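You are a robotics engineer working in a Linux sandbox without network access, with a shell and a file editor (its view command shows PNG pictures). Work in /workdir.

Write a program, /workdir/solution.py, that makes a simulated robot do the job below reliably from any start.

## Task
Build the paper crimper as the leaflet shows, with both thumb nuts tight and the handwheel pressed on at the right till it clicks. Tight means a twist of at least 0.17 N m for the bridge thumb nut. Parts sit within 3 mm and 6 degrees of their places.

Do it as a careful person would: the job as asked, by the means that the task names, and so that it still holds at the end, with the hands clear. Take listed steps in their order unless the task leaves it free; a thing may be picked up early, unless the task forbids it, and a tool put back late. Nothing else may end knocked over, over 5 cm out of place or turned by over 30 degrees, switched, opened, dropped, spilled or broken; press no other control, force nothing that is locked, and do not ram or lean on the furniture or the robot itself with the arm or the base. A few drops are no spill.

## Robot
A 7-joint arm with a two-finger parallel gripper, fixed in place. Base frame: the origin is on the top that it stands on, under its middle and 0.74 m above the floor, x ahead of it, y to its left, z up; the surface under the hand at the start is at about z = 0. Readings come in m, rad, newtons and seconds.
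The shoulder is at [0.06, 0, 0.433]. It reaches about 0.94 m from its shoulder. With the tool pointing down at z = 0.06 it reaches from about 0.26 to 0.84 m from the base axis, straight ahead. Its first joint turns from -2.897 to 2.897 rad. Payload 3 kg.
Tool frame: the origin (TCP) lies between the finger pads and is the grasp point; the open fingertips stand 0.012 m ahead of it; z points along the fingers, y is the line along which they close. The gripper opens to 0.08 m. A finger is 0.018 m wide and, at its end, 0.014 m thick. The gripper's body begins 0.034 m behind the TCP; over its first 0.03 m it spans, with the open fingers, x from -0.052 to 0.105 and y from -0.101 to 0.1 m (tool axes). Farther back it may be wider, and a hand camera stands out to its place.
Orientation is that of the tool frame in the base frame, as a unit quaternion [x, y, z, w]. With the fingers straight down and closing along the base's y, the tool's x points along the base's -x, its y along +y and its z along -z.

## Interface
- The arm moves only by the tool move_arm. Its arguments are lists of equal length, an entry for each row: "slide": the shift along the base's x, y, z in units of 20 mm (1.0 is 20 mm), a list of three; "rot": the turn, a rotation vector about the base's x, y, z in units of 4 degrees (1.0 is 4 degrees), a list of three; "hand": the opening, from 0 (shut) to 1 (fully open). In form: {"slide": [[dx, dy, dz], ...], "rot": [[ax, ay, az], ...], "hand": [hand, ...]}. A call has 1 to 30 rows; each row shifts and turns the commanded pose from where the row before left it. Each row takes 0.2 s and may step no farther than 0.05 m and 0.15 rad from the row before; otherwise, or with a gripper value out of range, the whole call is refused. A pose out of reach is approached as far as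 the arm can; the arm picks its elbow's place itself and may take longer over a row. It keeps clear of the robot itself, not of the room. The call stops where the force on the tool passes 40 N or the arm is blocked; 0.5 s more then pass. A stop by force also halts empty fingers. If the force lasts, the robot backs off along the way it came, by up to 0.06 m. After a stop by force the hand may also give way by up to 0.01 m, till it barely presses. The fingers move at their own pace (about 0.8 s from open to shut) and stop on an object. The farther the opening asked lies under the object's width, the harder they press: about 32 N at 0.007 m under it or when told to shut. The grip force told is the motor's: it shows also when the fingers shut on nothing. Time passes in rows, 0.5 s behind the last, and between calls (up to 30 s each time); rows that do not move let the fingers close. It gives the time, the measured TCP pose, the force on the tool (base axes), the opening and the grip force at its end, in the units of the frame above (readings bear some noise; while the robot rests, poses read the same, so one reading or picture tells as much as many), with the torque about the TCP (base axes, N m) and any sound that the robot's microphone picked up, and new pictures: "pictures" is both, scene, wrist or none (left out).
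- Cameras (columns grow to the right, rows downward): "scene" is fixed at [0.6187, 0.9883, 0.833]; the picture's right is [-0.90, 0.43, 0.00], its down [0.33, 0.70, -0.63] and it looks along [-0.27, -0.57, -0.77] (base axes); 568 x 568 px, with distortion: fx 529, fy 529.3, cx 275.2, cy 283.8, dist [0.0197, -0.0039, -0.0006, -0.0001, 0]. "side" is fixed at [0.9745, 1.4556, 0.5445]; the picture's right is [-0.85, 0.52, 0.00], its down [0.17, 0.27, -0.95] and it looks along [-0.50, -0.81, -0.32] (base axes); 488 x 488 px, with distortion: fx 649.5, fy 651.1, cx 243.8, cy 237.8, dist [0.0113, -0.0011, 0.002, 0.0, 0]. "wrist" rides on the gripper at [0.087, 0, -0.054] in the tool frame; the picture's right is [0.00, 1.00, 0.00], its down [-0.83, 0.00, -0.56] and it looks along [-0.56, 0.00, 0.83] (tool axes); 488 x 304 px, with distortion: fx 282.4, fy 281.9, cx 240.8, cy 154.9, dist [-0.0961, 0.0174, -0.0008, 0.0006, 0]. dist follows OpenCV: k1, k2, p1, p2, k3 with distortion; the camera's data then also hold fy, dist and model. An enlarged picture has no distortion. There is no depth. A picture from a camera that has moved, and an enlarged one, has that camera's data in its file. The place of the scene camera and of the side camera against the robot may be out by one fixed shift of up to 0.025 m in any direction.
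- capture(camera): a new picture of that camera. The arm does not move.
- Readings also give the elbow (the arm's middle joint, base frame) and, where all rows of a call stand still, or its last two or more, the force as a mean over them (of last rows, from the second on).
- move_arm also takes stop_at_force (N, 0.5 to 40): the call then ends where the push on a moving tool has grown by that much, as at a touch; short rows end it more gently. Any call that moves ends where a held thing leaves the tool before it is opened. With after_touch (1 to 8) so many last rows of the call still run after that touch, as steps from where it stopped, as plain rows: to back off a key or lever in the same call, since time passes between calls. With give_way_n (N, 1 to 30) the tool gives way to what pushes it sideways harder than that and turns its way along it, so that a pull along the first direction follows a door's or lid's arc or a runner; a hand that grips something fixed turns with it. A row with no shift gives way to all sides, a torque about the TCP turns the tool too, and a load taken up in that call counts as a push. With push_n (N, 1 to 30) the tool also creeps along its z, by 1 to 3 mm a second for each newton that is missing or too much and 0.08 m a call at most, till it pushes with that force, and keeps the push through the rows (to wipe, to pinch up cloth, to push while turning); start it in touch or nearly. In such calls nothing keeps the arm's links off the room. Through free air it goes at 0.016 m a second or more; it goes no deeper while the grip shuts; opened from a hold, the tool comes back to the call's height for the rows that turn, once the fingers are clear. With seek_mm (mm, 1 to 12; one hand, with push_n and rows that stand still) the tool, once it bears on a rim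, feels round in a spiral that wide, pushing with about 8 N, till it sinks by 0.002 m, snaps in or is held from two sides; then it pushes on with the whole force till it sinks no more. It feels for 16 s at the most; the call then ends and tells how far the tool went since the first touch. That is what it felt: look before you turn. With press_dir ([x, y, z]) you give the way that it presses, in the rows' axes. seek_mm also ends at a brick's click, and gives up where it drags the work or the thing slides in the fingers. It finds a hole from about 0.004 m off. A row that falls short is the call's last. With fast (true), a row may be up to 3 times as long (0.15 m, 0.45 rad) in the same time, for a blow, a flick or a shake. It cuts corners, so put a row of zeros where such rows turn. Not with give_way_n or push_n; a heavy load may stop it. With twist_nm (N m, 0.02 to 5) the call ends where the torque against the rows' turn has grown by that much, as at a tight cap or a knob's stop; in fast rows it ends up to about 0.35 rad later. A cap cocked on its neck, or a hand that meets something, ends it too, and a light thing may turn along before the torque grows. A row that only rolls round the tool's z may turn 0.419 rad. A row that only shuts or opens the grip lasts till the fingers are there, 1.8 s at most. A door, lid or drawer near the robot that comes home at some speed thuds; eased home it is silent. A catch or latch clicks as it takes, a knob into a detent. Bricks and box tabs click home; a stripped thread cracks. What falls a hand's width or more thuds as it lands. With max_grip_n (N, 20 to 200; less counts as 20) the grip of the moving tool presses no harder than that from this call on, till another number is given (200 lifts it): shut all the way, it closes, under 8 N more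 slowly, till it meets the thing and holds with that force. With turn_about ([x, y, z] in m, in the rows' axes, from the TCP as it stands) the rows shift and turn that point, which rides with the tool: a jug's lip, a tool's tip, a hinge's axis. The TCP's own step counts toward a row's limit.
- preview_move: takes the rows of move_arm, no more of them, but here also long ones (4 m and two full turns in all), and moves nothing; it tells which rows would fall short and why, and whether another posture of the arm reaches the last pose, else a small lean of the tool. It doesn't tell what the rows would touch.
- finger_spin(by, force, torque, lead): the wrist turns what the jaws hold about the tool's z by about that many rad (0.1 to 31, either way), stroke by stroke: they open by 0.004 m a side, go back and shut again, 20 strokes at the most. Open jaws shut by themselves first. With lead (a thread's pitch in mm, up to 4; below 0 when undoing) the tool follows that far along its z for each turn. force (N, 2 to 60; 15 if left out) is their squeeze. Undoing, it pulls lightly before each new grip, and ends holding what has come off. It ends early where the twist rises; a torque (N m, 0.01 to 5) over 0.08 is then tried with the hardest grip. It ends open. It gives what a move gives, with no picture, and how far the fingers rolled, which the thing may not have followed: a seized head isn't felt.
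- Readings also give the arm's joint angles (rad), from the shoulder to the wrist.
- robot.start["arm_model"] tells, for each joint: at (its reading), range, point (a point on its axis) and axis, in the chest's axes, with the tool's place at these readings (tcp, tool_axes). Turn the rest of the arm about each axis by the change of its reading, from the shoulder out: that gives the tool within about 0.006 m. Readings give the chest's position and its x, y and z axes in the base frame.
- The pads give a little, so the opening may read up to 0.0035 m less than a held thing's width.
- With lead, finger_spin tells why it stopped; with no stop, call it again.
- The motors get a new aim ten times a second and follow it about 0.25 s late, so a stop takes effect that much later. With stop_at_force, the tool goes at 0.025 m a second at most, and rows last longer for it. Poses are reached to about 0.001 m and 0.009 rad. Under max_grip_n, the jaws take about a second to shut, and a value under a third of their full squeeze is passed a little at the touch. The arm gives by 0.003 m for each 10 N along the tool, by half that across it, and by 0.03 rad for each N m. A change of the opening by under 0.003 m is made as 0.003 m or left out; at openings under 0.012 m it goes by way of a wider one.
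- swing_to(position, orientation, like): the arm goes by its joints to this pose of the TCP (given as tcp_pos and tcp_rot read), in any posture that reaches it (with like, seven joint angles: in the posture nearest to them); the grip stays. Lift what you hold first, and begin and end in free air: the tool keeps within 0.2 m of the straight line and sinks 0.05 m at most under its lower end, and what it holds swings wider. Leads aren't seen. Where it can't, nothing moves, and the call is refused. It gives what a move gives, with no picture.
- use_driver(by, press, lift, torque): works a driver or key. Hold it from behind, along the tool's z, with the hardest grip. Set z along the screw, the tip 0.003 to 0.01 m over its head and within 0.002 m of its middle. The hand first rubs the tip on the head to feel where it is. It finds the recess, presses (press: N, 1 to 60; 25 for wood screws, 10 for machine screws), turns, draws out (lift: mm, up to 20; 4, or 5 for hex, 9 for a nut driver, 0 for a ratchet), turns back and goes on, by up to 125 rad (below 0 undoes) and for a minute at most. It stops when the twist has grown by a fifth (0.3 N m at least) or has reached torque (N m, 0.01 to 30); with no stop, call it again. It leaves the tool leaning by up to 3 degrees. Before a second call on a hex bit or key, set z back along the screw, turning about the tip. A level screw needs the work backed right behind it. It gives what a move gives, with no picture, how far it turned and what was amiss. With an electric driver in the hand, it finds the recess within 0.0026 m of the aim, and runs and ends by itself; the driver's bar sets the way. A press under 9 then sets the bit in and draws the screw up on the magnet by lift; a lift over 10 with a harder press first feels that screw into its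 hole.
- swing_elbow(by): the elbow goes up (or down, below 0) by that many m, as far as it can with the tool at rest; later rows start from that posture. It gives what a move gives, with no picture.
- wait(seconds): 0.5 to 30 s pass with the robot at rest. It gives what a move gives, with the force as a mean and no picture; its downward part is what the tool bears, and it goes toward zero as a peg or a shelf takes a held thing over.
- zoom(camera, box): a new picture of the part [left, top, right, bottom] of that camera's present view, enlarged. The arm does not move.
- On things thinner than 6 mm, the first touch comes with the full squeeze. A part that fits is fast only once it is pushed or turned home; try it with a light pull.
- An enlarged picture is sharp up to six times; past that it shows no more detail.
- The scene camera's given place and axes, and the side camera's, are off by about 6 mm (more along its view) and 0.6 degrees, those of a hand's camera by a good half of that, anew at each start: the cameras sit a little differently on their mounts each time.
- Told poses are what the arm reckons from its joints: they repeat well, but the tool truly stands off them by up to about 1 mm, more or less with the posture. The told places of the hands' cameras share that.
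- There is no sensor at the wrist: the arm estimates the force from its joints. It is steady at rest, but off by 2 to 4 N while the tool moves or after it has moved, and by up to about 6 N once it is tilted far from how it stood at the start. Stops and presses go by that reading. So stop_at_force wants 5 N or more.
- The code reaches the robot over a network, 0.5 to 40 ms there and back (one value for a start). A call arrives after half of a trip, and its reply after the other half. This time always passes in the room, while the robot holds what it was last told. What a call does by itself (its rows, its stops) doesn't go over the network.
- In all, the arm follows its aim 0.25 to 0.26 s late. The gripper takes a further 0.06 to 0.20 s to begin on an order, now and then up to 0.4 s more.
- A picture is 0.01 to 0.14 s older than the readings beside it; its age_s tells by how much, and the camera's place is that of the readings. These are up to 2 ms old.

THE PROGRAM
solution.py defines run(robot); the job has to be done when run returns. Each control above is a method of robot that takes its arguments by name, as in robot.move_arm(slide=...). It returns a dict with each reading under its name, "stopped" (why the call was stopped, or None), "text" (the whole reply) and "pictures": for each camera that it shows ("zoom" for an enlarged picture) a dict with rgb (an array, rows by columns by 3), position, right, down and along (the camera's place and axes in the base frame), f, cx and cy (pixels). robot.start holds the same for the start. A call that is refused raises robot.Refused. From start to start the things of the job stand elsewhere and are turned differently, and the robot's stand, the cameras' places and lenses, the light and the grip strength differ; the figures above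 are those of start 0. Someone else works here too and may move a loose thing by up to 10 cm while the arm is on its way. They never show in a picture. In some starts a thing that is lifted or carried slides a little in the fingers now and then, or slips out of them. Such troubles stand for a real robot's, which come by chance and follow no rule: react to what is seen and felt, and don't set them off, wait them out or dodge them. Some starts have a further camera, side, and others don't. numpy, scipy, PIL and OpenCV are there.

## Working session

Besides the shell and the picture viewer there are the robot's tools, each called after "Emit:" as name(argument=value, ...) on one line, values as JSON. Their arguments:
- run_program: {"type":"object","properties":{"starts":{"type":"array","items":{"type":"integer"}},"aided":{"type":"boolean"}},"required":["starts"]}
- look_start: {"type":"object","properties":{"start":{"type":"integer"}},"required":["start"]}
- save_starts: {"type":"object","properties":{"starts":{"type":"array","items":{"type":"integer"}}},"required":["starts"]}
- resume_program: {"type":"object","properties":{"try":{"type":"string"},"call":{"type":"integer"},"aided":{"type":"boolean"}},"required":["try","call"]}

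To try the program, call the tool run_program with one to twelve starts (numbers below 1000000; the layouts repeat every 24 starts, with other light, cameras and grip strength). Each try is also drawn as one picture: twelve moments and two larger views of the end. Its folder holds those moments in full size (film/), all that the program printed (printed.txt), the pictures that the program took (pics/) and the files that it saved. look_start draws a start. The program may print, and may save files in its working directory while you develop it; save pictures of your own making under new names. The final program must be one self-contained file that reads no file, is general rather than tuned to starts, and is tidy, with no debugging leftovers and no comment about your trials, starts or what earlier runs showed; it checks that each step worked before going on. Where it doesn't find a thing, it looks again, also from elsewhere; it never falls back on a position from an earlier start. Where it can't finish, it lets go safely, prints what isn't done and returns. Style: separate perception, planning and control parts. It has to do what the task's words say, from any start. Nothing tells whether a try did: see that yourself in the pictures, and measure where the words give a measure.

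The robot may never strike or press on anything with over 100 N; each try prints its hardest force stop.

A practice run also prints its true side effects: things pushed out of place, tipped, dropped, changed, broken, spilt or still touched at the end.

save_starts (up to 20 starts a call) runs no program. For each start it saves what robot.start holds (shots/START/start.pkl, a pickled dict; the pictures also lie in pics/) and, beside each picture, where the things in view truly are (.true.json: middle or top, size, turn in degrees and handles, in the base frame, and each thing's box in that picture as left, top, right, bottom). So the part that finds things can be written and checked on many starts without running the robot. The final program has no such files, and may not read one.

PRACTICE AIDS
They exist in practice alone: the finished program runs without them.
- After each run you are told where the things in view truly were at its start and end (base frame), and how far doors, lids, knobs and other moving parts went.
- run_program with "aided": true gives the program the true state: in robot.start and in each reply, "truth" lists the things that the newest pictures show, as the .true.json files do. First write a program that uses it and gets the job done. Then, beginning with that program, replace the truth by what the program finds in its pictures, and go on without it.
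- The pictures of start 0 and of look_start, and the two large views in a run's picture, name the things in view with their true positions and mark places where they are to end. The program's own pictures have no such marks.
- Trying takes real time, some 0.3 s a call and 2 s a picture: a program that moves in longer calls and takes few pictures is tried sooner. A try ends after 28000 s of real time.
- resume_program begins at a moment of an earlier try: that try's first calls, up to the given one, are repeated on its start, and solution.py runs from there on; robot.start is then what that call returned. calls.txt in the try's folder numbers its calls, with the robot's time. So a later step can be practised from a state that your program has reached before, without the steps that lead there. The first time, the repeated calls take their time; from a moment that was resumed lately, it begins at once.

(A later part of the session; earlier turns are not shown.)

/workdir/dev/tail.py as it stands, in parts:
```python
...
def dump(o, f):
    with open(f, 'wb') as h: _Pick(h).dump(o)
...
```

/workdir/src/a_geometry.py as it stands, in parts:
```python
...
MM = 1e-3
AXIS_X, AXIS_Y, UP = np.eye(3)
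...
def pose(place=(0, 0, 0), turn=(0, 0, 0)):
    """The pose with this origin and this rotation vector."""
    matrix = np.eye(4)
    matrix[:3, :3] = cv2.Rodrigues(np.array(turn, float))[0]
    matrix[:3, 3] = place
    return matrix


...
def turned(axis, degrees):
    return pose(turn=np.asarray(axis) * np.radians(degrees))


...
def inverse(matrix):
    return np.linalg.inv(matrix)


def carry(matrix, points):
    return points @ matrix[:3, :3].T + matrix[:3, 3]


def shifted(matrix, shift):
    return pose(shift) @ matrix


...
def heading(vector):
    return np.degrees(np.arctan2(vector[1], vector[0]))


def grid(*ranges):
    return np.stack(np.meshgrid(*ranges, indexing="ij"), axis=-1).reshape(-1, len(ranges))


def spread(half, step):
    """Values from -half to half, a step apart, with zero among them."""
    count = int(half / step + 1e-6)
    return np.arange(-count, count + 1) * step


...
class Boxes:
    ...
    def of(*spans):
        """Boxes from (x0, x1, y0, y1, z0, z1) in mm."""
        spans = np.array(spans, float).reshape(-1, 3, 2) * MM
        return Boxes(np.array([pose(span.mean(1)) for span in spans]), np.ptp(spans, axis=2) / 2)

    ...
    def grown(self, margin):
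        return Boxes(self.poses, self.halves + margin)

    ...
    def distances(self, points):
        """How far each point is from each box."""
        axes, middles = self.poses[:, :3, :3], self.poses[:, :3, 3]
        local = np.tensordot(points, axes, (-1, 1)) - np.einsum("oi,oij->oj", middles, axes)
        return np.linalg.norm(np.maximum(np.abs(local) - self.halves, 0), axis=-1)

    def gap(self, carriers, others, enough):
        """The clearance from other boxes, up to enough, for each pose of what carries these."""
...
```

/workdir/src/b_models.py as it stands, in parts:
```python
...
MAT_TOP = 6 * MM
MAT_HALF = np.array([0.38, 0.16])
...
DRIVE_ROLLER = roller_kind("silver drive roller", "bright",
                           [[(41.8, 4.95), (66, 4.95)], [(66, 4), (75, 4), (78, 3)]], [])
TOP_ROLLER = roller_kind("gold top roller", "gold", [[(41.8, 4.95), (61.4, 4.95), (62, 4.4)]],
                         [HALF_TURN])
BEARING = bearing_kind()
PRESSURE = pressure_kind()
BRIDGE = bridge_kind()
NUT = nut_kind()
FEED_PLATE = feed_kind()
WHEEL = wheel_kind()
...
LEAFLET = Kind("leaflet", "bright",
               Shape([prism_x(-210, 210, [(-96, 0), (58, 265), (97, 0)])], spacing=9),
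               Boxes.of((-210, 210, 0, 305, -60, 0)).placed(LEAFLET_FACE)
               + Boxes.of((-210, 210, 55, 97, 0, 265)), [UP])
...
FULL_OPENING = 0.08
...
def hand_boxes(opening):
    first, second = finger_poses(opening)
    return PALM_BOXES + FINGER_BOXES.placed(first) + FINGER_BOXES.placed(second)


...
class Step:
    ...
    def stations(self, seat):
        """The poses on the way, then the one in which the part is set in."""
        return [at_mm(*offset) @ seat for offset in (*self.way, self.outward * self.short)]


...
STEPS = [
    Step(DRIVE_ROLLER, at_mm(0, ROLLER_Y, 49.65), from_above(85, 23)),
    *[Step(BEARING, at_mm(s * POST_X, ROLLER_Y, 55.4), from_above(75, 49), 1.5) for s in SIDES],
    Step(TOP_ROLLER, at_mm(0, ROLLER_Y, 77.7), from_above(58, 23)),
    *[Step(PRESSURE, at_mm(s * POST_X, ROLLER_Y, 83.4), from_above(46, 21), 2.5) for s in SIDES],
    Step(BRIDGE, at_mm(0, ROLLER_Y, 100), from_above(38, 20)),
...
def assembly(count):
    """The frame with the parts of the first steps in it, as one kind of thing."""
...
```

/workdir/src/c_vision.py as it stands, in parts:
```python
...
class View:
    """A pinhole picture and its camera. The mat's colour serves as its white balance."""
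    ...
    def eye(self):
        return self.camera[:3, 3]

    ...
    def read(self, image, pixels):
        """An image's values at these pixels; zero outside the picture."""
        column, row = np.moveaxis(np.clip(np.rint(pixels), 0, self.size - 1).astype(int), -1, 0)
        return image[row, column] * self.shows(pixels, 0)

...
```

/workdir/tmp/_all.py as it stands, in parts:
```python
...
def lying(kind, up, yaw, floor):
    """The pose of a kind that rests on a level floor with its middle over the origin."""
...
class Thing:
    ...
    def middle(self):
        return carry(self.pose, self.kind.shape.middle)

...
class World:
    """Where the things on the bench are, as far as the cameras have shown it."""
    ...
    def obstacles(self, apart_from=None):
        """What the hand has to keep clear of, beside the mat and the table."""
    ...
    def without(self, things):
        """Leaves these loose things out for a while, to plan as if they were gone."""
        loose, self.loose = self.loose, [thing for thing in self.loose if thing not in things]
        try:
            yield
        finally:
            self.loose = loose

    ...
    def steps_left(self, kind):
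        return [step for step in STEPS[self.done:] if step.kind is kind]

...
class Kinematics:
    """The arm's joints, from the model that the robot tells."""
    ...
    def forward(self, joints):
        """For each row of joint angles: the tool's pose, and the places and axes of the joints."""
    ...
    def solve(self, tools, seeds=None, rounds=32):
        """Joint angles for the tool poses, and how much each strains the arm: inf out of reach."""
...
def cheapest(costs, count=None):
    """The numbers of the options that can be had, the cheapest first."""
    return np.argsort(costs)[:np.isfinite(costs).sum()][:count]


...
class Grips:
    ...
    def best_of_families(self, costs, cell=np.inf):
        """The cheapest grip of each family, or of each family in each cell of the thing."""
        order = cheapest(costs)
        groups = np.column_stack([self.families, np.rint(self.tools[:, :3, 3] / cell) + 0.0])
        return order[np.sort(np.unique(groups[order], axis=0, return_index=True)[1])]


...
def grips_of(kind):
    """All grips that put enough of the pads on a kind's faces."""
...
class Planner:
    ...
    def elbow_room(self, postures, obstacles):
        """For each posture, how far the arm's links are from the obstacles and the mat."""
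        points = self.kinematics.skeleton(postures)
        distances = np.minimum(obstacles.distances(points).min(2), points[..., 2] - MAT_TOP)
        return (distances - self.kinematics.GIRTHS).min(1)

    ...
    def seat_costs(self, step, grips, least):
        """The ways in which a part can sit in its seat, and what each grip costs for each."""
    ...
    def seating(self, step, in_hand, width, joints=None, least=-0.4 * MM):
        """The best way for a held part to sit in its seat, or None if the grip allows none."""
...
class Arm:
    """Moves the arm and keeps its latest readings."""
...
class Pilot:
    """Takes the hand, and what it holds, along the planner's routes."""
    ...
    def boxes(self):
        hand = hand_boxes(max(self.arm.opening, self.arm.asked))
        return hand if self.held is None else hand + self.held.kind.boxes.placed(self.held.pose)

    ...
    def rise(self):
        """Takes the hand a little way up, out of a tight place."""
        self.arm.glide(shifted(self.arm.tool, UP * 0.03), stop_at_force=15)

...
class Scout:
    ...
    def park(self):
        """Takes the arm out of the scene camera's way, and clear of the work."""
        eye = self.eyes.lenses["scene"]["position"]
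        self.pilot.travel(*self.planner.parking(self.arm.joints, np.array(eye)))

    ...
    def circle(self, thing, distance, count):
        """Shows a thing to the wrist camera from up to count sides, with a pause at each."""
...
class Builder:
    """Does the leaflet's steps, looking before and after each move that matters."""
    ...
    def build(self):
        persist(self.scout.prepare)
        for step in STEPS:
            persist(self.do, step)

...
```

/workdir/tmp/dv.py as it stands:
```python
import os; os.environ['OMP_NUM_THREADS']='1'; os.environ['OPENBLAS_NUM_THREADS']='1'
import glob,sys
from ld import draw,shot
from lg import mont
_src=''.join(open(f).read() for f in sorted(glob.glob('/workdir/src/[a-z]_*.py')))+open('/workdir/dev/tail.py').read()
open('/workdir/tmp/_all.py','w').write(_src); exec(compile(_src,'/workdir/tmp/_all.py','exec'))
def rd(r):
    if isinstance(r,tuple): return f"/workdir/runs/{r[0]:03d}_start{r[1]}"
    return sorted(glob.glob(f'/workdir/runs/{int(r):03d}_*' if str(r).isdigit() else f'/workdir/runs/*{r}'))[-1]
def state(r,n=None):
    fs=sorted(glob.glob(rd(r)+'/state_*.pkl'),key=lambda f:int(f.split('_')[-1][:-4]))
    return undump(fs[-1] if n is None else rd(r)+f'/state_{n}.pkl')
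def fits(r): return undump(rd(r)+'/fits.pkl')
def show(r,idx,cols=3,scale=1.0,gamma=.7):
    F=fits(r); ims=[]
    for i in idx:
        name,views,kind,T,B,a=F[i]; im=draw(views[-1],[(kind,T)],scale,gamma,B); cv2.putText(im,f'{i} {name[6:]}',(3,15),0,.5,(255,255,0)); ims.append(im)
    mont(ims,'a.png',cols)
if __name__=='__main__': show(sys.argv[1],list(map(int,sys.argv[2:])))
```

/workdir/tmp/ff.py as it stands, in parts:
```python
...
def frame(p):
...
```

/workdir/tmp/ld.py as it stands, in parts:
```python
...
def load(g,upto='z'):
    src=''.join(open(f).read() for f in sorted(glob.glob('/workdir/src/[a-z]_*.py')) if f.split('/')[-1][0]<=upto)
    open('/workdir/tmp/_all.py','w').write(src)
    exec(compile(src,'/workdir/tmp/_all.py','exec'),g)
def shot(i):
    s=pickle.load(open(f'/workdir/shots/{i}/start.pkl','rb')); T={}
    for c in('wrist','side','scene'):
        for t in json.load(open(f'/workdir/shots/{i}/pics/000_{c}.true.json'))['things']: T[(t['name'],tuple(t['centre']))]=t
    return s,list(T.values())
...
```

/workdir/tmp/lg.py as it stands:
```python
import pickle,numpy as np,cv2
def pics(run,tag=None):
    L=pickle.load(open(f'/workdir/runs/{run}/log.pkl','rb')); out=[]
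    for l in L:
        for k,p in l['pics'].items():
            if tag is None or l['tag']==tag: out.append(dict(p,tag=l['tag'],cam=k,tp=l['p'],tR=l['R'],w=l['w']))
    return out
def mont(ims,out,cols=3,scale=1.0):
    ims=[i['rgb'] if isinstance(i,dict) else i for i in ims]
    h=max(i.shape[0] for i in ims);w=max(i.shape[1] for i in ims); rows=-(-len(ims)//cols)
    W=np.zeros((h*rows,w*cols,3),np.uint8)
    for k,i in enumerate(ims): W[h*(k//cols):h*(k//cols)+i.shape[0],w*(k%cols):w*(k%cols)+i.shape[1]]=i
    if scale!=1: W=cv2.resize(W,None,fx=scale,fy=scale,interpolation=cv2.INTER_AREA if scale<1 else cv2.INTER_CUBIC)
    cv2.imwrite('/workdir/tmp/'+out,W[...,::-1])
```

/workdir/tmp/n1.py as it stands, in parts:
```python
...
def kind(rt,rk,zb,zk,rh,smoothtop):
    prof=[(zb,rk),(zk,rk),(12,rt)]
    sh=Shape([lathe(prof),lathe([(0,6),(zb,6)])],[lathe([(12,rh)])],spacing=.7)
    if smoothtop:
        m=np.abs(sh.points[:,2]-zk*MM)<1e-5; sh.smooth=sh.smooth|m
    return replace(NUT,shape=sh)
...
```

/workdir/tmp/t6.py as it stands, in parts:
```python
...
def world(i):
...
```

```bash
cd /workdir; ./dt 57 49 170 | grep -B8 -A12 "isn't where" | cut -c1-150; grep -c leant runs/057*/dev.txt; ./dt 57 81 170 | grep -B5 -A14 "left the jaws" | cut -c1-150; cat runs/057_start49/printed.txt | tail -5; ls runs/057_start49
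```

```text
  #49 [22] seated roller q0.69 (s0.57 c0.84 v0.81 e101) d0.4 0.7 -0.1 -0.0 1.0 -0.4
#49 t145 do ===== 1 white bearing block
  #53 [23] loose block q0.93 (s0.90 c0.91 v1.00 e109) d-0.8 0.0 0.1 0.3 0.1 0.5 at [ 173.  -326.6   20. ] up[ 0. -0.  1.]
  #53 [24] loose block q0.28 (s0.26 c0.62 v1.00 e32) d0.3 -0.7 -1.3 -2.7 -3.4 -2.2 at [ 173.  -326.6   14. ] up[1. 0. 0.]
  #53 [25] loose block q0.73 (s0.63 c0.83 v1.00 e68) d0.1 -0.1 -0.3 -0.0 0.0 -0.0 at [ 173.1 -326.7   20. ] up[-0.  1. -0.]
  #53 [26] loose block q0.92 (s0.88 c0.91 v1.00 e69) d0.1 -0.1 -0.5 0.1 0.3 -0.0 at [ 173.  -326.6   20. ] up[ 0.  0. -1.]
  #53 ID1 white bearing block q0.93 up[ 0. -0.  1.] hd54 
  #57 [27] loose block q0.37 (s0.51 c0.46 v1.00 e142) d0.0 -0.0 -0.0 -0.0 0.0 -0.0 at [ 173.  -326.6   20. ] up[ 0. -0.  1.]
Setback: the white bearing block isn't where it was.
#57 t159 do ===== 1 white bearing block
  #60 [28] loose block q0.01 (s0.07 c0.00 v1.00 e16) d0.7 -0.1 -0.0 0.0 0.1 1.0 at [ 173.7 -326.7   20. ] up[-0. -0.  1.]
  #60 ID2 white bearing block q0.01 up[-0. -0.  1.] hd55 
  #62 [29] loose block q0.08 (s0.38 c0.00 v1.00 e50) d6.1 -4.4 -0.0 -0.0 0.3 37.7 at [ 179.1 -331.    20. ] up[-0.  0.  1.]
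  #62 ID3 white bearing block q0.08 up[-0.  0.  1.] hd92 
  #67 [30] loose block q0.96 (s0.94 c0.98 v1.00 e131) d-0.4 -0.2 0.1 -0.4 1.4 2.0 at [ 801.2 -189.7   20. ] up[-0. -0.  1.]
  #67 [31] loose block q0.71 (s0.61 c0.81 v1.00 e48) d-0.3 0.7 1.3 3.5 3.2 -0.9 at [ 799.2 -191.5   25.8] up[1.  0.  0.2]
  #67 [32] loose block q0.76 (s0.64 c0.92 v1.00 e88) d-0.1 -0.1 -0.5 0.4 0.2 -0.1 at [ 801.2 -189.7   20. ] up[-0.  1.  0.]
  #67 [33] loose block q0.90 (s0.86 c0.94 v1.00 e82) d-0.1 -0.1 -0.7 0.1 -0.0 0.0 at [ 801.2 -189.7   20. ] up[-0.  0. -1.]
  #67 ID4 white bearing block q0.96 up[-0. -0.  1.] hd42 
  #71 [34] loose block q0.95 (s0.92 c0.98 v1.00 e111) d-0.2 0.4 0.0 0.1 -0.0 0.1 at [ 801.  -189.3   20. ] up[ 0. -0.  1.]
#71 t183 take white bearing block p0 r-0 w16 [ 5. 14.] c2.0
runs/057_start42/dev.txt:0
runs/057_start44/dev.txt:0
runs/057_start49/dev.txt:0
runs/057_start50/dev.txt:0
runs/057_start53/dev.txt:0
runs/057_start81/dev.txt:0
  #354 [119] loose nut q0.71 (s0.56 c0.92 v1.00 e57) d0.1 1.2 3.5 -5.7 2.3 -24.5 at [ 292.4 -532.2   15.7] up[ 0.  0. -1.]
  #354 ID12 thumb nut q0.91 up[-0. -0.  1.] hd27 
  #359 [120] loose nut q0.92 (s0.87 c0.96 v1.00 e141) d-0.0 -0.1 -0.1 0.0 -0.1 -3.9 at [ 292.2 -533.1   12. ] up[ 0. -0.  1.]
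#359 t816 take thumb nut p-0 r0 w24 [0. 7.] c1.2
  #367 swing_to {} z0.1754 f[1.1, 0.1, 0.5] w0.0  the held thing left the tool; the commande heard: thud
Setback: the thumb nut has left the jaws.
#368 t830 do ===== 8 thumb nut
#368 t830 survey 
  #378 [121] loose nut q0.93 (s0.90 c0.92 v1.00 e66) d0.3 -1.2 -0.1 0.1 0.7 -7.0 at [ 309.7 -478.9   12. ] up[-0.  0.  1.]
  #378 [122] loose nut q0.52 (s0.32 c0.91 v1.00 e34) d1.9 -1.4 -0.8 11.6 18.7 -6.2 at [ 307.3 -476.9   18.8] up[ 1.   0.  -0.3]
  #378 [123] loose nut q0.65 (s0.47 c0.92 v1.00 e52) d0.1 -0.0 -0.8 0.7 -6.7 127.4 at [ 310. -479.   12.] up[ 0.  0. -1.]
  #378 ID13 thumb nut q0.93 up[-0.  0.  1.] hd-4 
  #383 [124] loose nut q0.91 (s0.86 c0.96 v1.00 e135) d0.0 -0.1 -0.5 -0.0 0.0 -1.0 at [ 309.7 -479.    11.5] up[-0.  0.  1.]
#383 t847 take thumb nut p0 r-0 w24 [0. 7.] c1.2
  #393 [125] frame frame q0.46 (s0.82 c0.35 v0.95 e416) d-0.2 0.5 0.1 0.1 -0.1 -0.1
  #394 [126] held nut q0.97 (s0.94 c0.99 v1.00 e69) d-0.1 0.3 -0.4 0.7 0.1 -0.0
  #396 [127] held nut q0.95 (s0.92 c1.00 v1.00 e69) d0.1 -0.0 0.7 0.3 -0.2 -0.0
  #397 [128] frame frame q0.48 (s0.85 c0.36 v0.84 e397) d0.1 -0.2 0.1 0.0 -0.1 -0.0
#398 t871 enter 
  #403 [129] seated nut q0.87 (s0.78 c1.00 v1.00 e64) d-0.3 0.4 5.8 -0.7 0.5 -0.4
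Setback: the white bearing block isn't where it was.
The paper crimper is built.
MB 949 calls 423 sim 1127.8 cpu 243 wall 1628

calls.txt
dev.txt
film
film.png
fits.pkl
ids.pkl
log.pkl
pics
printed.txt
solution.py
state_117.pkl
state_122.pkl
state_149.pkl
state_153.pkl
state_177.pkl
state_181.pkl
state_204.pkl
state_209.pkl
state_23.pkl
state_231.pkl
state_235.pkl
state_258.pkl
state_264.pkl
state_277.pkl
state_306.pkl
state_311.pkl
state_325.pkl
state_369.pkl
state_373.pkl
state_417.pkl
state_44.pkl
state_49.pkl
state_57.pkl
state_86.pkl
state_91.pkl
sw.pkl
```

```bash
cd /workdir; ls shots | tr '\n' ' '; ls shots/0 shots/0/pics; cat tmp/ld.py | head -40; python - <<'EOF'
import json,glob
f=glob.glob('/workdir/shots/0/pics/*scene*true.json')[0]
d=json.load(open(f)); print(type(d)); 
L=d if isinstance(d,list) else d.get('things',d)
for t in L[:3]: print(t)
EOF
```

```text
0 1 10 11 12 13 14 15 16 17 18 19 2 20 21 22 23 3 4 5 6 7 8 9 shots/0:
pics
start.pkl

shots/0/pics:
000_scene.json
000_scene.png
000_scene.true.json
000_side.json
000_side.png
000_side.true.json
000_wrist.json
000_wrist.png
000_wrist.true.json
import glob,pickle,json,sys,time
def load(g,upto='z'):
    src=''.join(open(f).read() for f in sorted(glob.glob('/workdir/src/[a-z]_*.py')) if f.split('/')[-1][0]<=upto)
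    open('/workdir/tmp/_all.py','w').write(src)
    exec(compile(src,'/workdir/tmp/_all.py','exec'),g)
def shot(i):
    s=pickle.load(open(f'/workdir/shots/{i}/start.pkl','rb')); T={}
    for c in('wrist','side','scene'):
        for t in json.load(open(f'/workdir/shots/{i}/pics/000_{c}.true.json'))['things']: T[(t['name'],tuple(t['centre']))]=t
    return s,list(T.values())
def draw(v,items,scale=1.5,gamma=.7,blockers=()):
    import numpy as np,cv2
    im=(255*(v.rgb/255.)**gamma).astype(np.uint8); im=cv2.resize(im,None,fx=scale,fy=scale,interpolation=cv2.INTER_CUBIC)
    for k,T,*txt in items:
        P,uv,n=v.samples(k.shape,T,blockers)
        for u in uv[::2]:
            if abs(u).max()<3000: cv2.circle(im,tuple(np.round(((u+.5)*scale-.5)*16).astype(int)),8,(0,255,0),-1,cv2.LINE_AA,4)
        if txt and len(uv): cv2.putText(im,txt[0],tuple((uv.min(0)*scale).clip(0,3000).astype(int)),0,.45,(255,255,0),1,cv2.LINE_AA)
    return im
<class 'dict'>
{'name': 'paper crimper frame', 'centre': [0.342, 0.498, 0.064], 'size': [0.15, 0.135, 0.116], 'yaw': 9.0, 'tilt': 0, 'foot_top_z': [0.006, 0.122], 'box': [243, 272, 349, 370]}
{'name': 'silver drive roller', 'centre': [0.216, 0.723, 0.024], 'size': [0.028, 0.028, 0.14], 'yaw': -5.0, 'tilt': 90, 'foot_top_z': [0.01, 0.038], 'box': [396, 360, 451, 429]}
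{'name': 'gold top roller', 'centre': [0.231, 0.275, 0.024], 'size': [0.028, 0.028, 0.124], 'yaw': 2.0, 'tilt': 90, 'foot_top_z': [0.01, 0.038], 'box': [280, 207, 311, 246]}
```

```bash
cd /workdir/tmp; cat > lay.py <<'EOF'
from dv import *
import json
def layouts():
    out=[]
    for i in range(24):
        s,T=shot(i)
        v=View.of(s['pictures']['scene'],np.eye(4),np.zeros(3))
        g=lambda n:[t for t in T if n in t['name']]
        gold,silver,bridge=g('gold top')[0],g('silver drive')[0],g('silver bridge')[0]
        # mat from the stands
        a,b=np.array(gold['centre'][:2]),np.array(silver['centre'][:2])
        yaw=bridge['yaw']
        best=None
        for y in (yaw,yaw+180):
            M=turned(UP,y); o=np.r_[a,0]-carry(M,np.array([-.22,.11,0])); M=shifted(M,o)
            e=np.linalg.norm(carry(inverse(M),np.r_[b,0])[:2]-(.228,.11))
            if best is None or e<best[0]: best=e,M
        out.append((i,s,T,best[1],best[0]))
    return out
if __name__=='__main__':
    import collections
    R=collections.defaultdict(list)
    for i,s,T,M,e in layouts():
        lf=[t for t in T if 'leaflet' in t['name']]
        fr=[t for t in T if 'frame' in t['name']][0]
        loc=lambda t:np.round(carry(inverse(M),np.array(t['centre']))[:2]*1e3)
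        hy=heading(M[:3,0])
        parts=[t for t in T if not any(k in t['name'] for k in('leaflet','board','frame'))]
        P=np.array([t['centre'][:2] for t in parts]); D=np.linalg.norm(P[:,None]-P,axis=2)+np.eye(len(P))
        print(i,'mat',np.round(M[:2,3]*1e3),round(hy),'e',round(e*1e3),'frame',loc(fr),round((fr['yaw']-hy+180)%360-180),'leaf',[(loc(t),round(t['yaw']-hy)) for t in lf],'mind',round(D.min()*1e3),'tofr',round(np.linalg.norm(P-fr['centre'][:2],axis=1).min()*1e3))
        for t in parts: R[t['name']].append((*loc(t),t['tilt'],t['centre'][2]*1e3,np.hypot(*t['centre'][:2])*1e3))
    for k,v in R.items():
        v=np.array(v); print(k,len(v),'x',np.percentile(np.abs(v[:,0]),[0,50,100]),'sx',np.sign(v[:,0]).mean().round(1),'y',np.percentile(v[:,1],[0,50,100]),'tilt',sorted(set(v[:,2])),'r',v[:,4].min().round(),v[:,4].max().round())
EOF
python lay.py
```

```text
0 mat [333. 499.] 92 e 1 frame [-1. -9.] -83 leaf [] mind 51 tofr 157
1 mat [ 474. -311.] 2 e 3 frame [30. 70.] 155 leaf [] mind 55 tofr 180
2 mat [ 500. -269.] 2 e 2 frame [-10.  -1.] -59 leaf [(array([-19., 335.]), -4)] mind 48 tofr 170
3 mat [ 476. -275.] 1 e 1 frame [36. 90.] -94 leaf [(array([-29., 318.]), 7)] mind 43 tofr 189
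4 mat [340. 470.] 88 e 3 frame [ 0. 14.] 0 leaf [(array([  7., 360.]), 17)] mind 52 tofr 125
5 mat [509. 128.] 45 e 1 frame [-1. 12.] 0 leaf [] mind 67 tofr 108
6 mat [509. 128.] 45 e 1 frame [-11.  29.] 49 leaf [(array([ 28., 307.]), 8)] mind 56 tofr 211
7 mat [524. 131.] 46 e 2 frame [-18.  71.] 99 leaf [] mind 77 tofr 125
8 mat [526. 124.] 43 e 4 frame [-15. -70.] -86 leaf [(array([ 46., 344.]), -2)] mind 53 tofr 181
9 mat [ 280. -254.] 91 e 4 frame [-1. 38.] 102 leaf [(array([-107.,  317.]), 3)] mind 46 tofr 129
10 mat [330. 402.] 88 e 2 frame [ 28. -22.] -114 leaf [(array([ 41., 350.]), 12)] mind 56 tofr 152
11 mat [ 411. -311.] -2 e 1 frame [ 23. -89.] -18 leaf [] mind 60 tofr 160
12 mat [314. 388.] 88 e 3 frame [26. -3.] -112 leaf [] mind 41 tofr 166
13 mat [ 450. -270.] 0 e 0 frame [-11.  77.] -79 leaf [] mind 58 tofr 129
14 mat [509. 120.] 45 e 1 frame [3. 6.] 135 leaf [(array([-34., 283.]), 1)] mind 40 tofr 160
15 mat [505. 119.] 45 e 1 frame [45. 73.] -166 leaf [(array([ 63., 342.]), 5)] mind 50 tofr 186
16 mat [ 450. -270.] 0 e 0 frame [ 22. -18.] -83 leaf [(array([ 44., 335.]), -8)] mind 53 tofr 146
17 mat [319. 398.] 91 e 4 frame [64. 15.] -92 leaf [(array([ 85., 312.]), 0)] mind 56 tofr 139
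18 mat [520. 105.] 45 e 3 frame [ 71. -46.] -90 leaf [(array([ 72., 321.]), 3)] mind 45 tofr 155
19 mat [320. 400.] 90 e 0 frame [ -8. -26.] -136 leaf [(array([ 34., 341.]), -3)] mind 42 tofr 191
20 mat [280. 446.] 91 e 0 frame [ 0. 12.] 0 leaf [] mind 59 tofr 120
21 mat [ 450. -279.] 1 e 1 frame [-12.  52.] -76 leaf [] mind 39 tofr 151
22 mat [275. 473.] 90 e 0 frame [ 0. 12.] 0 leaf [] mind 53 tofr 129
23 mat [ 473. -263.] 1 e 3 frame [ 10. -52.] -34 leaf [(array([ 79., 314.]), 7)] mind 66 tofr 154
silver drive roller 24 x [227. 228. 228.] sx 1.0 y [106. 110. 114.] tilt [np.float64(90.0)] r 172.0 755.0
gold top roller 24 x [220. 220. 220.] sx -1.0 y [110. 110. 110.] tilt [np.float64(90.0)] r 261.0 507.0
white bearing block 48 x [  5.  193.5 357. ] sx -0.0 y [-174.     2.5  205. ] tilt [np.float64(0.0), np.float64(14.0)] r 233.0 853.0
black pressure block 48 x [  3.  229.5 366. ] sx -0.0 y [-172.  -17.  203.] tilt [np.float64(0.0), np.float64(13.0), np.float64(15.0), np.float64(16.0), np.float64(18.0), np.float64(20.0), np.float64(90.0)] r 214.0 893.0
silver bridge 24 x [198. 200. 202.] sx -1.0 y [-81. -80. -79.] tilt [np.float64(0.0)] r 428.0 582.0
black feed plate 24 x [  1. 174. 355.] sx 0.9 y [-143.  -65.  242.] tilt [np.float64(0.0), np.float64(2.0), np.float64(3.0)] r 447.0 880.0
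bridge thumb nut 48 x [209.  297.5 370. ] sx 0.0 y [-63.  16. 154.] tilt [np.float64(0.0)] r 259.0 871.0
black handwheel 24 x [275. 276. 278.] sx 1.0 y [-85. -80. -76.] tilt [np.float64(90.0)] r 360.0 876.0
```

```bash
cd /workdir/tmp; cat > syn.py <<'EOF'
import os; os.environ['OMP_NUM_THREADS']='1'; os.environ['OPENBLAS_NUM_THREADS']='1'
import glob,sys,pickle,time,io,contextlib,copy
_src=''.join(open(f).read() for f in sorted(glob.glob('/workdir/src/[a-z]_*.py')))
open(f'/workdir/tmp/_syn.py','w').write(_src); exec(compile(_src,'/workdir/tmp/_syn.py','exec'))
MATS=pickle.load(open('/workdir/tmp/mats.pkl','rb'))
def make(seed):
    r=np.random.default_rng(seed); i=r.integers(24); start=pickle.load(open(f'/workdir/shots/{i}/start.pkl','rb'))
    M=shifted(MATS[i],(*r.uniform(-.015,.015,2),0))@turned(UP,r.uniform(-2,2))
    W=World(); W.mat=M
    W.frame=Thing(assembly(0),M@pose((r.uniform(-.02,.07),r.uniform(-.09,.09),MAT_TOP))@turned(UP,r.uniform(0,360)))
    W.leaflet=Thing(LEAFLET,M@pose((r.uniform(-.05,.09) if i!=9 else -.107,r.uniform(.29,.36),0))@turned(UP,r.uniform(-8,14)),doubt=4*MM)
    def put(k,x,y,yaw,floor): return Thing(k,M@pose((x,y,0))@lying(k,k.rests[0],yaw,floor))
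    W.loose=[put(DRIVE_ROLLER,.228,.11,r.uniform(-2,2),.010),put(TOP_ROLLER,-.22,.11,0,.010),put(BRIDGE,-.2,-.08,0,.0135),put(WHEEL,.276,-.08,r.choice([0,180]),.009)]
    for k,s in ((FEED_PLATE,1),(NUT,1),(NUT,-1),(BEARING,1),(BEARING,-1),(PRESSURE,1),(PRESSURE,-1)):
        while True:
            x=s*r.uniform(.2 if k is NUT else .02,.365); y=r.uniform(*{NUT:(-.065,.155),FEED_PLATE:(-.145,.2)}.get(k,(-.175,.2)))
            if r.random()<.5 and abs(y)>.14: continue
            t=put(k,x,y,r.uniform(0,360),MAT_TOP if abs(y)<.165 else 0); rad=np.hypot(*t.middle[:2])
            if not .214<rad<.89 or np.linalg.norm((t.middle-W.frame.middle)[:2])<.115: continue
            if t.middle[0]<.17 and -.14<t.middle[1]<.23: continue
            if k.boxes.gap(t.pose[None],W.obstacles(),.03)[0]>.01: break
        W.loose.append(t)
    return start,W,i
class FArm(Arm):
    def __init__(s,robot):
        Arm.__init__(s,robot); s.K=Kinematics(robot.start); s.K.low-=.05; s.K.high+=.05; s.K.low[2],s.K.high[2]=-1.6,1.6; s.next=0
    def go(s,q,T):
        q2,st=s.K.solve(T[None],q,6)
        if not np.isfinite(st[0]): q2,st=s.K.solve(T[None],q,32)
        return q2[0],np.isfinite(st[0])
    def follow(s,poses,**o):
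        for T in poses[2::3]+poses[-1:]:
            s.joints,ok=s.go(s.joints,T); s.tool=T if ok else s.K.forward(s.joints[None])[0][0]
        s.heard+='snap'*('stop_at_force' in o and o['stop_at_force']==14 and s.b.world.done==10)
        return True
    def move(s,steps,**o): return True
    def can_reach(s,*poses):
        q=s.joints
        for T in poses:
            q,ok=s.go(q,T)
            if not ok: return False
        return True
    def swing(s,T,q): s.joints,s.tool=q,T; return True
    def spin(s,a,t): return True
    def grip(s,o): s.asked=min(o,FULL_OPENING); s.opening=s.asked if o else s.next
class FScout(Scout):
    def prepare(s):
        s.park(); s.bare()
    def bare(s):
        W=s.world; cell=4*MM; local=grid(spread(MAT_HALF[0]+cell,cell),spread(MAT_HALF[1]+cell,cell),[MAT_TOP]); P=carry(W.mat,local)
        blue=(W.obstacles().grown(UP*.02).distances(P).min(1)>.004)&(np.abs(local[:,:2])<MAT_HALF).all(1)
        blue=blue.astype(np.uint8).reshape(len(np.unique(local[:,0])),-1)
        room=cv2.distanceTransform(blue,cv2.DIST_L2,5).ravel()*cell; W.bare=np.column_stack([P[:,:2],room])[room>.02][::3]
    def survey(s): s.park(); s.world.stray=None; s.bare()
    def look_further(s,kind):
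        if s.world.stray is None: yield
        s.survey(); yield
        s.world.strikes.clear(); yield
    def inspect(s,t):
        for _ in s.circle(t,max(.17,2.8*t.kind.shape.radius),2): t.doubt=0.; return 1
        print('no viewpoint',t.kind.name)
    def review(s,t,v): pass
    def measure_held(s): return True
    def measure_frame(s): return True
    def seat_gap(s,step): return 0. if s.b.put_in else np.inf
class FB(Builder):
    def __init__(s,start,W):
        class R: pass
        R.start=start; s.arm,s.world=FArm(R),W; s.planner=Planner(start,W); s.pilot=Pilot(s.arm,W,s.planner); s.scout=FScout(R,s.pilot); s.offered=False
        s.arm.b=s.scout.b=s; s.put_in=False; s.n=0; s.ev=[]
    def take(s,t,p): s.arm.next=p.width; s.n+=1; Builder.take(s,t,p)
    def withdraw(s,step): s.put_in=True; Builder.withdraw(s,step)
    def do(s,step): s.step=step; Builder.do(s,step); s.put_in=False
    def rake(s,t,v):
        s.arm.next=0; n=len(s.planner.failures); r=Builder.rake(s,t,v)
        if r:
            back=s.arm.tool@pose((0,0,.04)); d=(back-s.planner.failures[n])[:3,3]*(1,1,0)*.8; t.pose=shifted(t.pose,d); print('raked',t.kind.name)
        return r
def one(seed,quiet=True):
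    start,W,i=make(seed); b=FB(start,W); t0=time.process_time(); out=io.StringIO()
    with contextlib.redirect_stdout(out) if quiet else contextlib.nullcontext():
        with suppress(Setback): b.build()
    msgs=[l.replace('Setback: ','') for l in out.getvalue().split('\n') if l]
    extra=''
    if W.done<11:
        k=STEPS[W.done].kind; extra=f"FAIL {W.done} {k.name} at {[np.round(t.middle[:2]*1e3).tolist() for t in W.loose if t.kind is k]} frame {np.round(W.frame.middle[:2]*1e3)} {heading(W.frame.pose[:3,0]):.0f}"
    print(seed,f'L{i} takes {b.n} {time.process_time()-t0:.0f}s',extra,{m:msgs.count(m) for m in msgs} or '',flush=True)
    return b
if __name__=='__main__':
    ATTEMPTS=5
    for seed in ([int(a) for a in sys.argv[1:]] if len(sys.argv)!=2 or ':' not in sys.argv[1] else range(*map(int,sys.argv[1].split(':')))): one(seed)
EOF
python -c "
from lay import *
pickle.dump([l[3] for l in layouts()],open('mats.pkl','wb'))"; timeout 500 python syn.py 0:5
```

```text
0 L20 takes 12 20s  
1 L11 takes 11 11s  
2 L20 takes 15 39s  
3 L19 takes 13 17s  
4 L17 takes 14 17s  
```

```bash
cd /workdir/tmp; (python syn.py 5:80 > syn_a.txt 2>&1 &  python syn.py 80:155 > syn_b.txt 2>&1; wait); cat syn_a.txt syn_b.txt | wc -l; grep -h "{\|FAIL" syn_a.txt syn_b.txt | cut -c1-260
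```

```text
Still running in the background as job /tmp/bash_jobs.1000/733e237d006a (pid 13086).
```

```bash
cd /workdir/tmp; cat /tmp/bash_jobs.1000/733e237d006a/rc 2>/dev/null; cat syn_a.txt syn_b.txt | wc -l; grep -h "{\|FAIL" syn_a.txt syn_b.txt | cut -c1-260
```

```text
30
16 L12 takes 13 34s  {'there is no place for the gold top roller.': 1}
```

```bash
cd /workdir/tmp; tail -3 syn_a.txt syn_b.txt 2>/dev/null || (tail -n3 syn_a.txt; tail -n3 syn_b.txt); ps -eo pid,etime,time,rss,cmd | grep "syn.py" | grep -v grep
```

```text
21 L7 takes 12 12s  
22 L18 takes 13 32s  
23 L0 takes 13 13s  
88 L12 takes 13 14s  
89 L20 takes 13 14s  
90 L15 takes 13 15s  
```

```bash
cd /workdir/tmp; kill 13089 13090; sleep 1; for s in 24 91; do timeout -s INT 40 python syn.py $s 2>&1 | grep -v "^    " | tail -n 8 | cut -c1-120; done
```

```text
  File "/workdir/tmp/_syn.py", line 1873, in picks
  File "/workdir/tmp/_syn.py", line 1873, in <genexpr>
  File "/workdir/tmp/_syn.py", line 1842, in workable
  File "/workdir/tmp/_syn.py", line 1831, in passable
  File "/workdir/tmp/_syn.py", line 1522, in solve
KeyboardInterrupt
  File "/workdir/tmp/_syn.py", line 1966, in useful_restings
  File "/workdir/tmp/_syn.py", line 1911, in direct_picks
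  File "/workdir/tmp/_syn.py", line 1859, in picks
  File "/workdir/tmp/_syn.py", line 1813, in handling
  File "/workdir/tmp/_syn.py", line 154, in gap
  File "/workdir/tmp/_syn.py", line 149, in distances
KeyboardInterrupt
```

```bash
cd /workdir/tmp; cat > feas.py <<'EOF'
from syn import *
def feas(seed):
    start,W,i=make(seed); P=Planner(start,W); res=[]
    for n,step in enumerate(STEPS):
        W.done=n; W.frame.kind=assembly(n); W.loose=[t for t in W.loose if W.steps_left(t.kind)]
        if n in(2,5,8): W.loose.remove([t for t in W.loose if t.kind is step.kind][0])
        g=grips_of(step.kind); g=g[g.best_of_families(g.costs,.012)]
        def ok():
            c=P.seat_costs(step,g,.6*MM)[1].min(0)+g.costs
            for k in cheapest(c,40):
                if P.seating(step,inverse(g.tools[k]),g.widths[k],least=.5*MM) is not None: return round(c[k],1)
            return 'way' if np.isfinite(c).any() else 'none'
        a=ok()
        if isinstance(a,str):
            with W.without(W.loose): b=ok()
            lf=W.leaflet; W.leaflet=Thing(LEAFLET,shifted(lf.pose,UP*3)); c=ok(); W.leaflet=lf
            res.append((n,a,'noloose',b,'noleaf',c))
    if res: print(seed,f'L{i}','frame',np.round(W.frame.pose[:2,3]*1e3),round(heading(W.frame.pose[:3,0])),res,flush=True)
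for seed in ([int(a) for a in sys.argv[1:]] if ':' not in sys.argv[1] else range(*map(int,sys.argv[1].split(':')))): feas(seed)
EOF
time python feas.py 24 91; (timeout 450 python feas.py 25:90 & timeout 450 python feas.py 92:160; wait)
```

```text
24 L9 frame [ 264. -221.] 46 [(7, 'way', 'noloose', 'way', 'noleaf', 'way')]
91 L17 frame [258. 462.] -168 [(10, 'way', 'noloose', 'way', 'noleaf', np.float64(2.3))]
30 L2 frame [ 545. -213.] 120 [(10, 'way', 'noloose', 'way', 'noleaf', np.float64(2.1))]
36 L9 frame [ 275. -201.] -77 [(8, 'way', 'noloose', 'way', 'noleaf', 'way')]
141 L9 frame [ 277. -240.] -132 [(9, 'way', 'noloose', 'way', 'noleaf', 'way')]
158 L10 frame [252. 454.] -147 [(10, 'none', 'noloose', 'none', 'noleaf', np.float64(2.4))]
real	0m13.729s
user	0m12.925s
sys	0m0.776s
```

```bash
cd /workdir/tmp; cat > feas2.py <<'EOF'
from syn import *
def desc2(T): return f"yaw{heading(T[:3,1]):.0f} p{np.degrees(np.arcsin(T[2,0])):.0f} r{np.degrees(np.arcsin(T[2,1])):.0f} at{np.round(T[:3,3]*1e3)}"
for seed,n in ((24,7),(36,8),(141,9),(91,10),(30,10),(158,10)):
    start,W,i=make(seed); P=Planner(start,W); step=STEPS[n]; W.done=n; W.frame.kind=assembly(n); W.loose=[]
    g=grips_of(step.kind); g=g[g.best_of_families(g.costs,.012)]
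    seats,c=P.seat_costs(step,g,.6*MM); c=c+g.costs
    print('==',seed,n,np.isfinite(c).sum(),'frame in mat',np.round(carry(inverse(W.mat),W.frame.pose[:3,3])*1e3),round(heading((inverse(W.mat)@W.frame.pose)[:3,0])),'leaf',np.round(carry(inverse(W.mat),W.leaflet.pose[:3,3])*1e3))
    for k in cheapest(c.ravel(),3):
        s,j=np.unravel_index(k,c.shape); way=np.array([W.frame.pose@st@g.tools[j] for st in step.stations(seats[s])])
        q,st=P.kinematics.solve(way); q1,st1=P.kinematics.solve(way,q[-1])
        print('  ',desc2(way[-1]),'c',c[s,j].round(1),'strain',st.round(1),st1.round(1),'gap',(hand_boxes(g.widths[j]).gap(way,W.obstacles(),.03)*1e3).round(),'elb',(P.elbow_room(q,W.obstacles())*1e3).round(),q[-1].round(2))
EOF
python feas2.py
```

```text
== 24 7 4 frame in mat [31. 13.  6.] -45 leaf [-107.  296.    0.]
   yaw-74 p0 r0 at[ 274. -159.  126.] c 3.0 strain [inf 2.1 2.1] [inf 2.1 2.1] gap [18.  8.  1.] elb [78. 69. 65.] [-0.8   0.26  0.41  2.97  1.03 -0.12  1.45]
   yaw-74 p0 r0 at[ 274. -159.  126.] c 3.0 strain [inf 2.1 2.1] [inf 2.1 2.1] gap [18.  8.  1.] elb [78. 69. 65.] [-0.8   0.26  0.41  2.97  1.03 -0.12  1.45]
   yaw-74 p0 r0 at[ 274. -159.  138.] c 3.3 strain [inf 2.4 2.2] [inf 2.4 2.2] gap [30. 11.  8.] elb [71. 76. 72.] [-0.39  0.18  0.05  2.97  1.15 -0.01  1.38]
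== 36 8 2 frame in mat [41.  2.  6.] -167 leaf [-107.  351.    0.]
   yaw-77 p0 r0 at[ 261. -152.  126.] c 3.9 strain [inf 2.4 3. ] [inf 2.4 3. ] gap [18.  8.  1.] elb [78. 74. 68.] [-1.01  0.3   0.64  2.97  1.21 -0.19  1.32]
   yaw-77 p0 r0 at[ 261. -152.  126.] c 3.9 strain [inf 2.4 3. ] [inf 2.4 3. ] gap [18.  8.  1.] elb [78. 74. 68.] [-1.01  0.3   0.64  2.97  1.21 -0.19  1.32]
== 141 9 16 frame in mat [29. 18.  6.] 138 leaf [-107.  311.    0.]
   yaw48 p10 r0 at[ 239. -206.   81.] c 3.2 strain [inf 1.4 1.2 1. ] [inf 1.4 1.2 1. ] gap [30. 22. 11.  2.] elb [48. 41. 53. 53.] [-0.79  0.4  -0.05  2.89 -0.    0.02 -0.1 ]
   yaw48 p10 r0 at[ 239. -206.   81.] c 3.2 strain [inf 1.4 1.2 1. ] [inf 1.4 1.2 1. ] gap [30. 22. 11.  2.] elb [48. 41. 53. 53.] [-0.79  0.4  -0.05  2.89 -0.    0.02 -0.1 ]
   yaw-132 p-10 r0 at[ 239. -206.   81.] c 3.2 strain [inf 1.5 1.2 1. ] [inf 1.5 1.2 1. ] gap [30. 18. 11.  2.] elb [48. 41. 53. 53.] [-0.79  0.4  -0.05  2.89 -0.    0.02 -3.24]
== 91 10 10 frame in mat [55. 73.  6.] 102 leaf [ 75. 318.   0.]
   yaw-78 p10 r15 at[176. 428.  61.] c 4.4 strain [0.1 0.1 0.1 0.1] [0.1 0.1 0.1 0.1] gap [30.  6.  6.  5.] elb [47. -1.  8. 19.] [ 1.72  0.65 -0.32  2.37 -0.18  0.35 -1.76]
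   yaw-78 p10 r15 at[176. 428.  61.] c 4.4 strain [0.1 0.1 0.1 0.1] [0.1 0.1 0.1 0.1] gap [30.  6.  6.  5.] elb [47. -1.  8. 19.] [ 1.72  0.65 -0.32  2.37 -0.18  0.35 -1.76]
   yaw-78 p10 r-0 at[176. 426.  62.] c 4.7 strain [0.2 0.  0.  0. ] [0.2 0.  0.  0. ] gap [30.  3.  9.  5.] elb [ 40. -12.  -3.   9.] [ 1.67  0.64 -0.28  2.51 -0.   -0.05 -1.91]
== 30 10 12 frame in mat [50. 66.  6.] 118 leaf [-35. 318.   0.]
   yaw-150 p10 r0 at[ 486. -146.   62.] c 3.0 strain [0.2 0.1 0.  0. ] [0.2 0.1 0.  0. ] gap [30.  3.  9.  5.] elb [60.  2. 12. 24.] [-0.05  0.65 -0.21  2.51  0.02 -0.12 -2.32]
   yaw-150 p10 r-0 at[ 486. -146.   62.] c 3.0 strain [0.2 0.1 0.  0. ] [0.2 0.1 0.  0. ] gap [30.  3.  9.  5.] elb [60.  2. 12. 24.] [-0.05  0.65 -0.21  2.51  0.02 -0.12 -2.32]
   yaw-150 p10 r0 at[ 487. -147.   55.] c 3.1 strain [0.2 0.1 0.  0. ] [0.2 0.1 0.  0. ] gap [30. -3.  3.  3.] elb [55. -0.  9. 22.] [-0.06  0.67 -0.2   2.49  0.02 -0.13 -2.32]
== 158 10 0 frame in mat [47. 87.  6.] 125 leaf [ 89. 300.   0.]
```

```bash
cd /workdir/tmp; python - <<'EOF'
import pickle,glob,numpy as np
Q=[]
for f in glob.glob('../runs/0[45]*/log.pkl')+glob.glob('../runs/031*/log.pkl'):
    try: L=pickle.load(open(f,'rb'))
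    except Exception: continue
    Q+=[o['joint angles'] for n,k,o in L if isinstance(o,dict) and 'joint angles' in o]
Q=np.array(Q); print(len(Q),Q.min(0),Q.max(0),np.sort(Q[:,3])[-40::3])
print(pickle.load(open('../shots/0/start.pkl','rb'))['arm_model']['range'])
EOF
grep -n "ARM_ROOM" ../src/*.py
```

```text
11510 [-1.785 -1.297 -1.868  0.476 -2.531 -0.552 -3.515] [2.131 1.674 1.302 2.997 2.356 1.841 2.066] [2.967 2.967 2.967 2.969 2.969 2.969 2.969 2.971 2.971 2.972 2.974 2.976
 2.979 2.997]
[[-2.86234, 2.86234], [-1.72788, 1.72788], [-2.86234, 2.86234], [0.10472, 3.03687], [-2.86234, 2.86234], [-0.57596, 3.12414], [-3.64774, 2.07694]]
../src/f_planning.py:8:ARM_ROOM = 7 * MM         # between the arm's links and anything else
../src/f_planning.py:254:        return self.elbow_room(postures, self.world.obstacles()).min() > ARM_ROOM
../src/f_planning.py:287:        if not np.isfinite(strain[0]) or self.elbow_room(goal_joints, obstacles)[0] < ARM_ROOM:
../src/f_planning.py:305:            needed_by_arm = min(elbow_room, ARM_ROOM + room)
../src/f_planning.py:368:            cramped = np.where(room < ARM_ROOM, np.inf, 3 * ramp(room, 0.035, ARM_ROOM))
../src/f_planning.py:381:        return np.isfinite(strain).all() and self.elbow_room(postures, obstacles).min() > ARM_ROOM
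```

```bash
cd /workdir && ls && cp -r src bak/src9 && wc -l src/*.py && cat build.sh
```

```text
__pycache__
bak
build.sh
dev
dt
pics
runs
shots
solution.py
src
start0
tmp
   176 src/a_geometry.py
   403 src/b_models.py
   307 src/c_vision.py
   356 src/d_search.py
   212 src/e_world.py
   584 src/f_planning.py
   164 src/g_control.py
   234 src/h_scout.py
   336 src/i_job.py
  2772 total
#!/bin/bash
# build.sh [dev [extra.py]]
cd /workdir; cat src/[a-z]_*.py > solution.py
if [ "$1" = dev ]; then cat dev/tail.py >> solution.py; [ -n "$2" ] && cat "$2" >> solution.py; fi
python -m py_compile solution.py && wc -l solution.py
```

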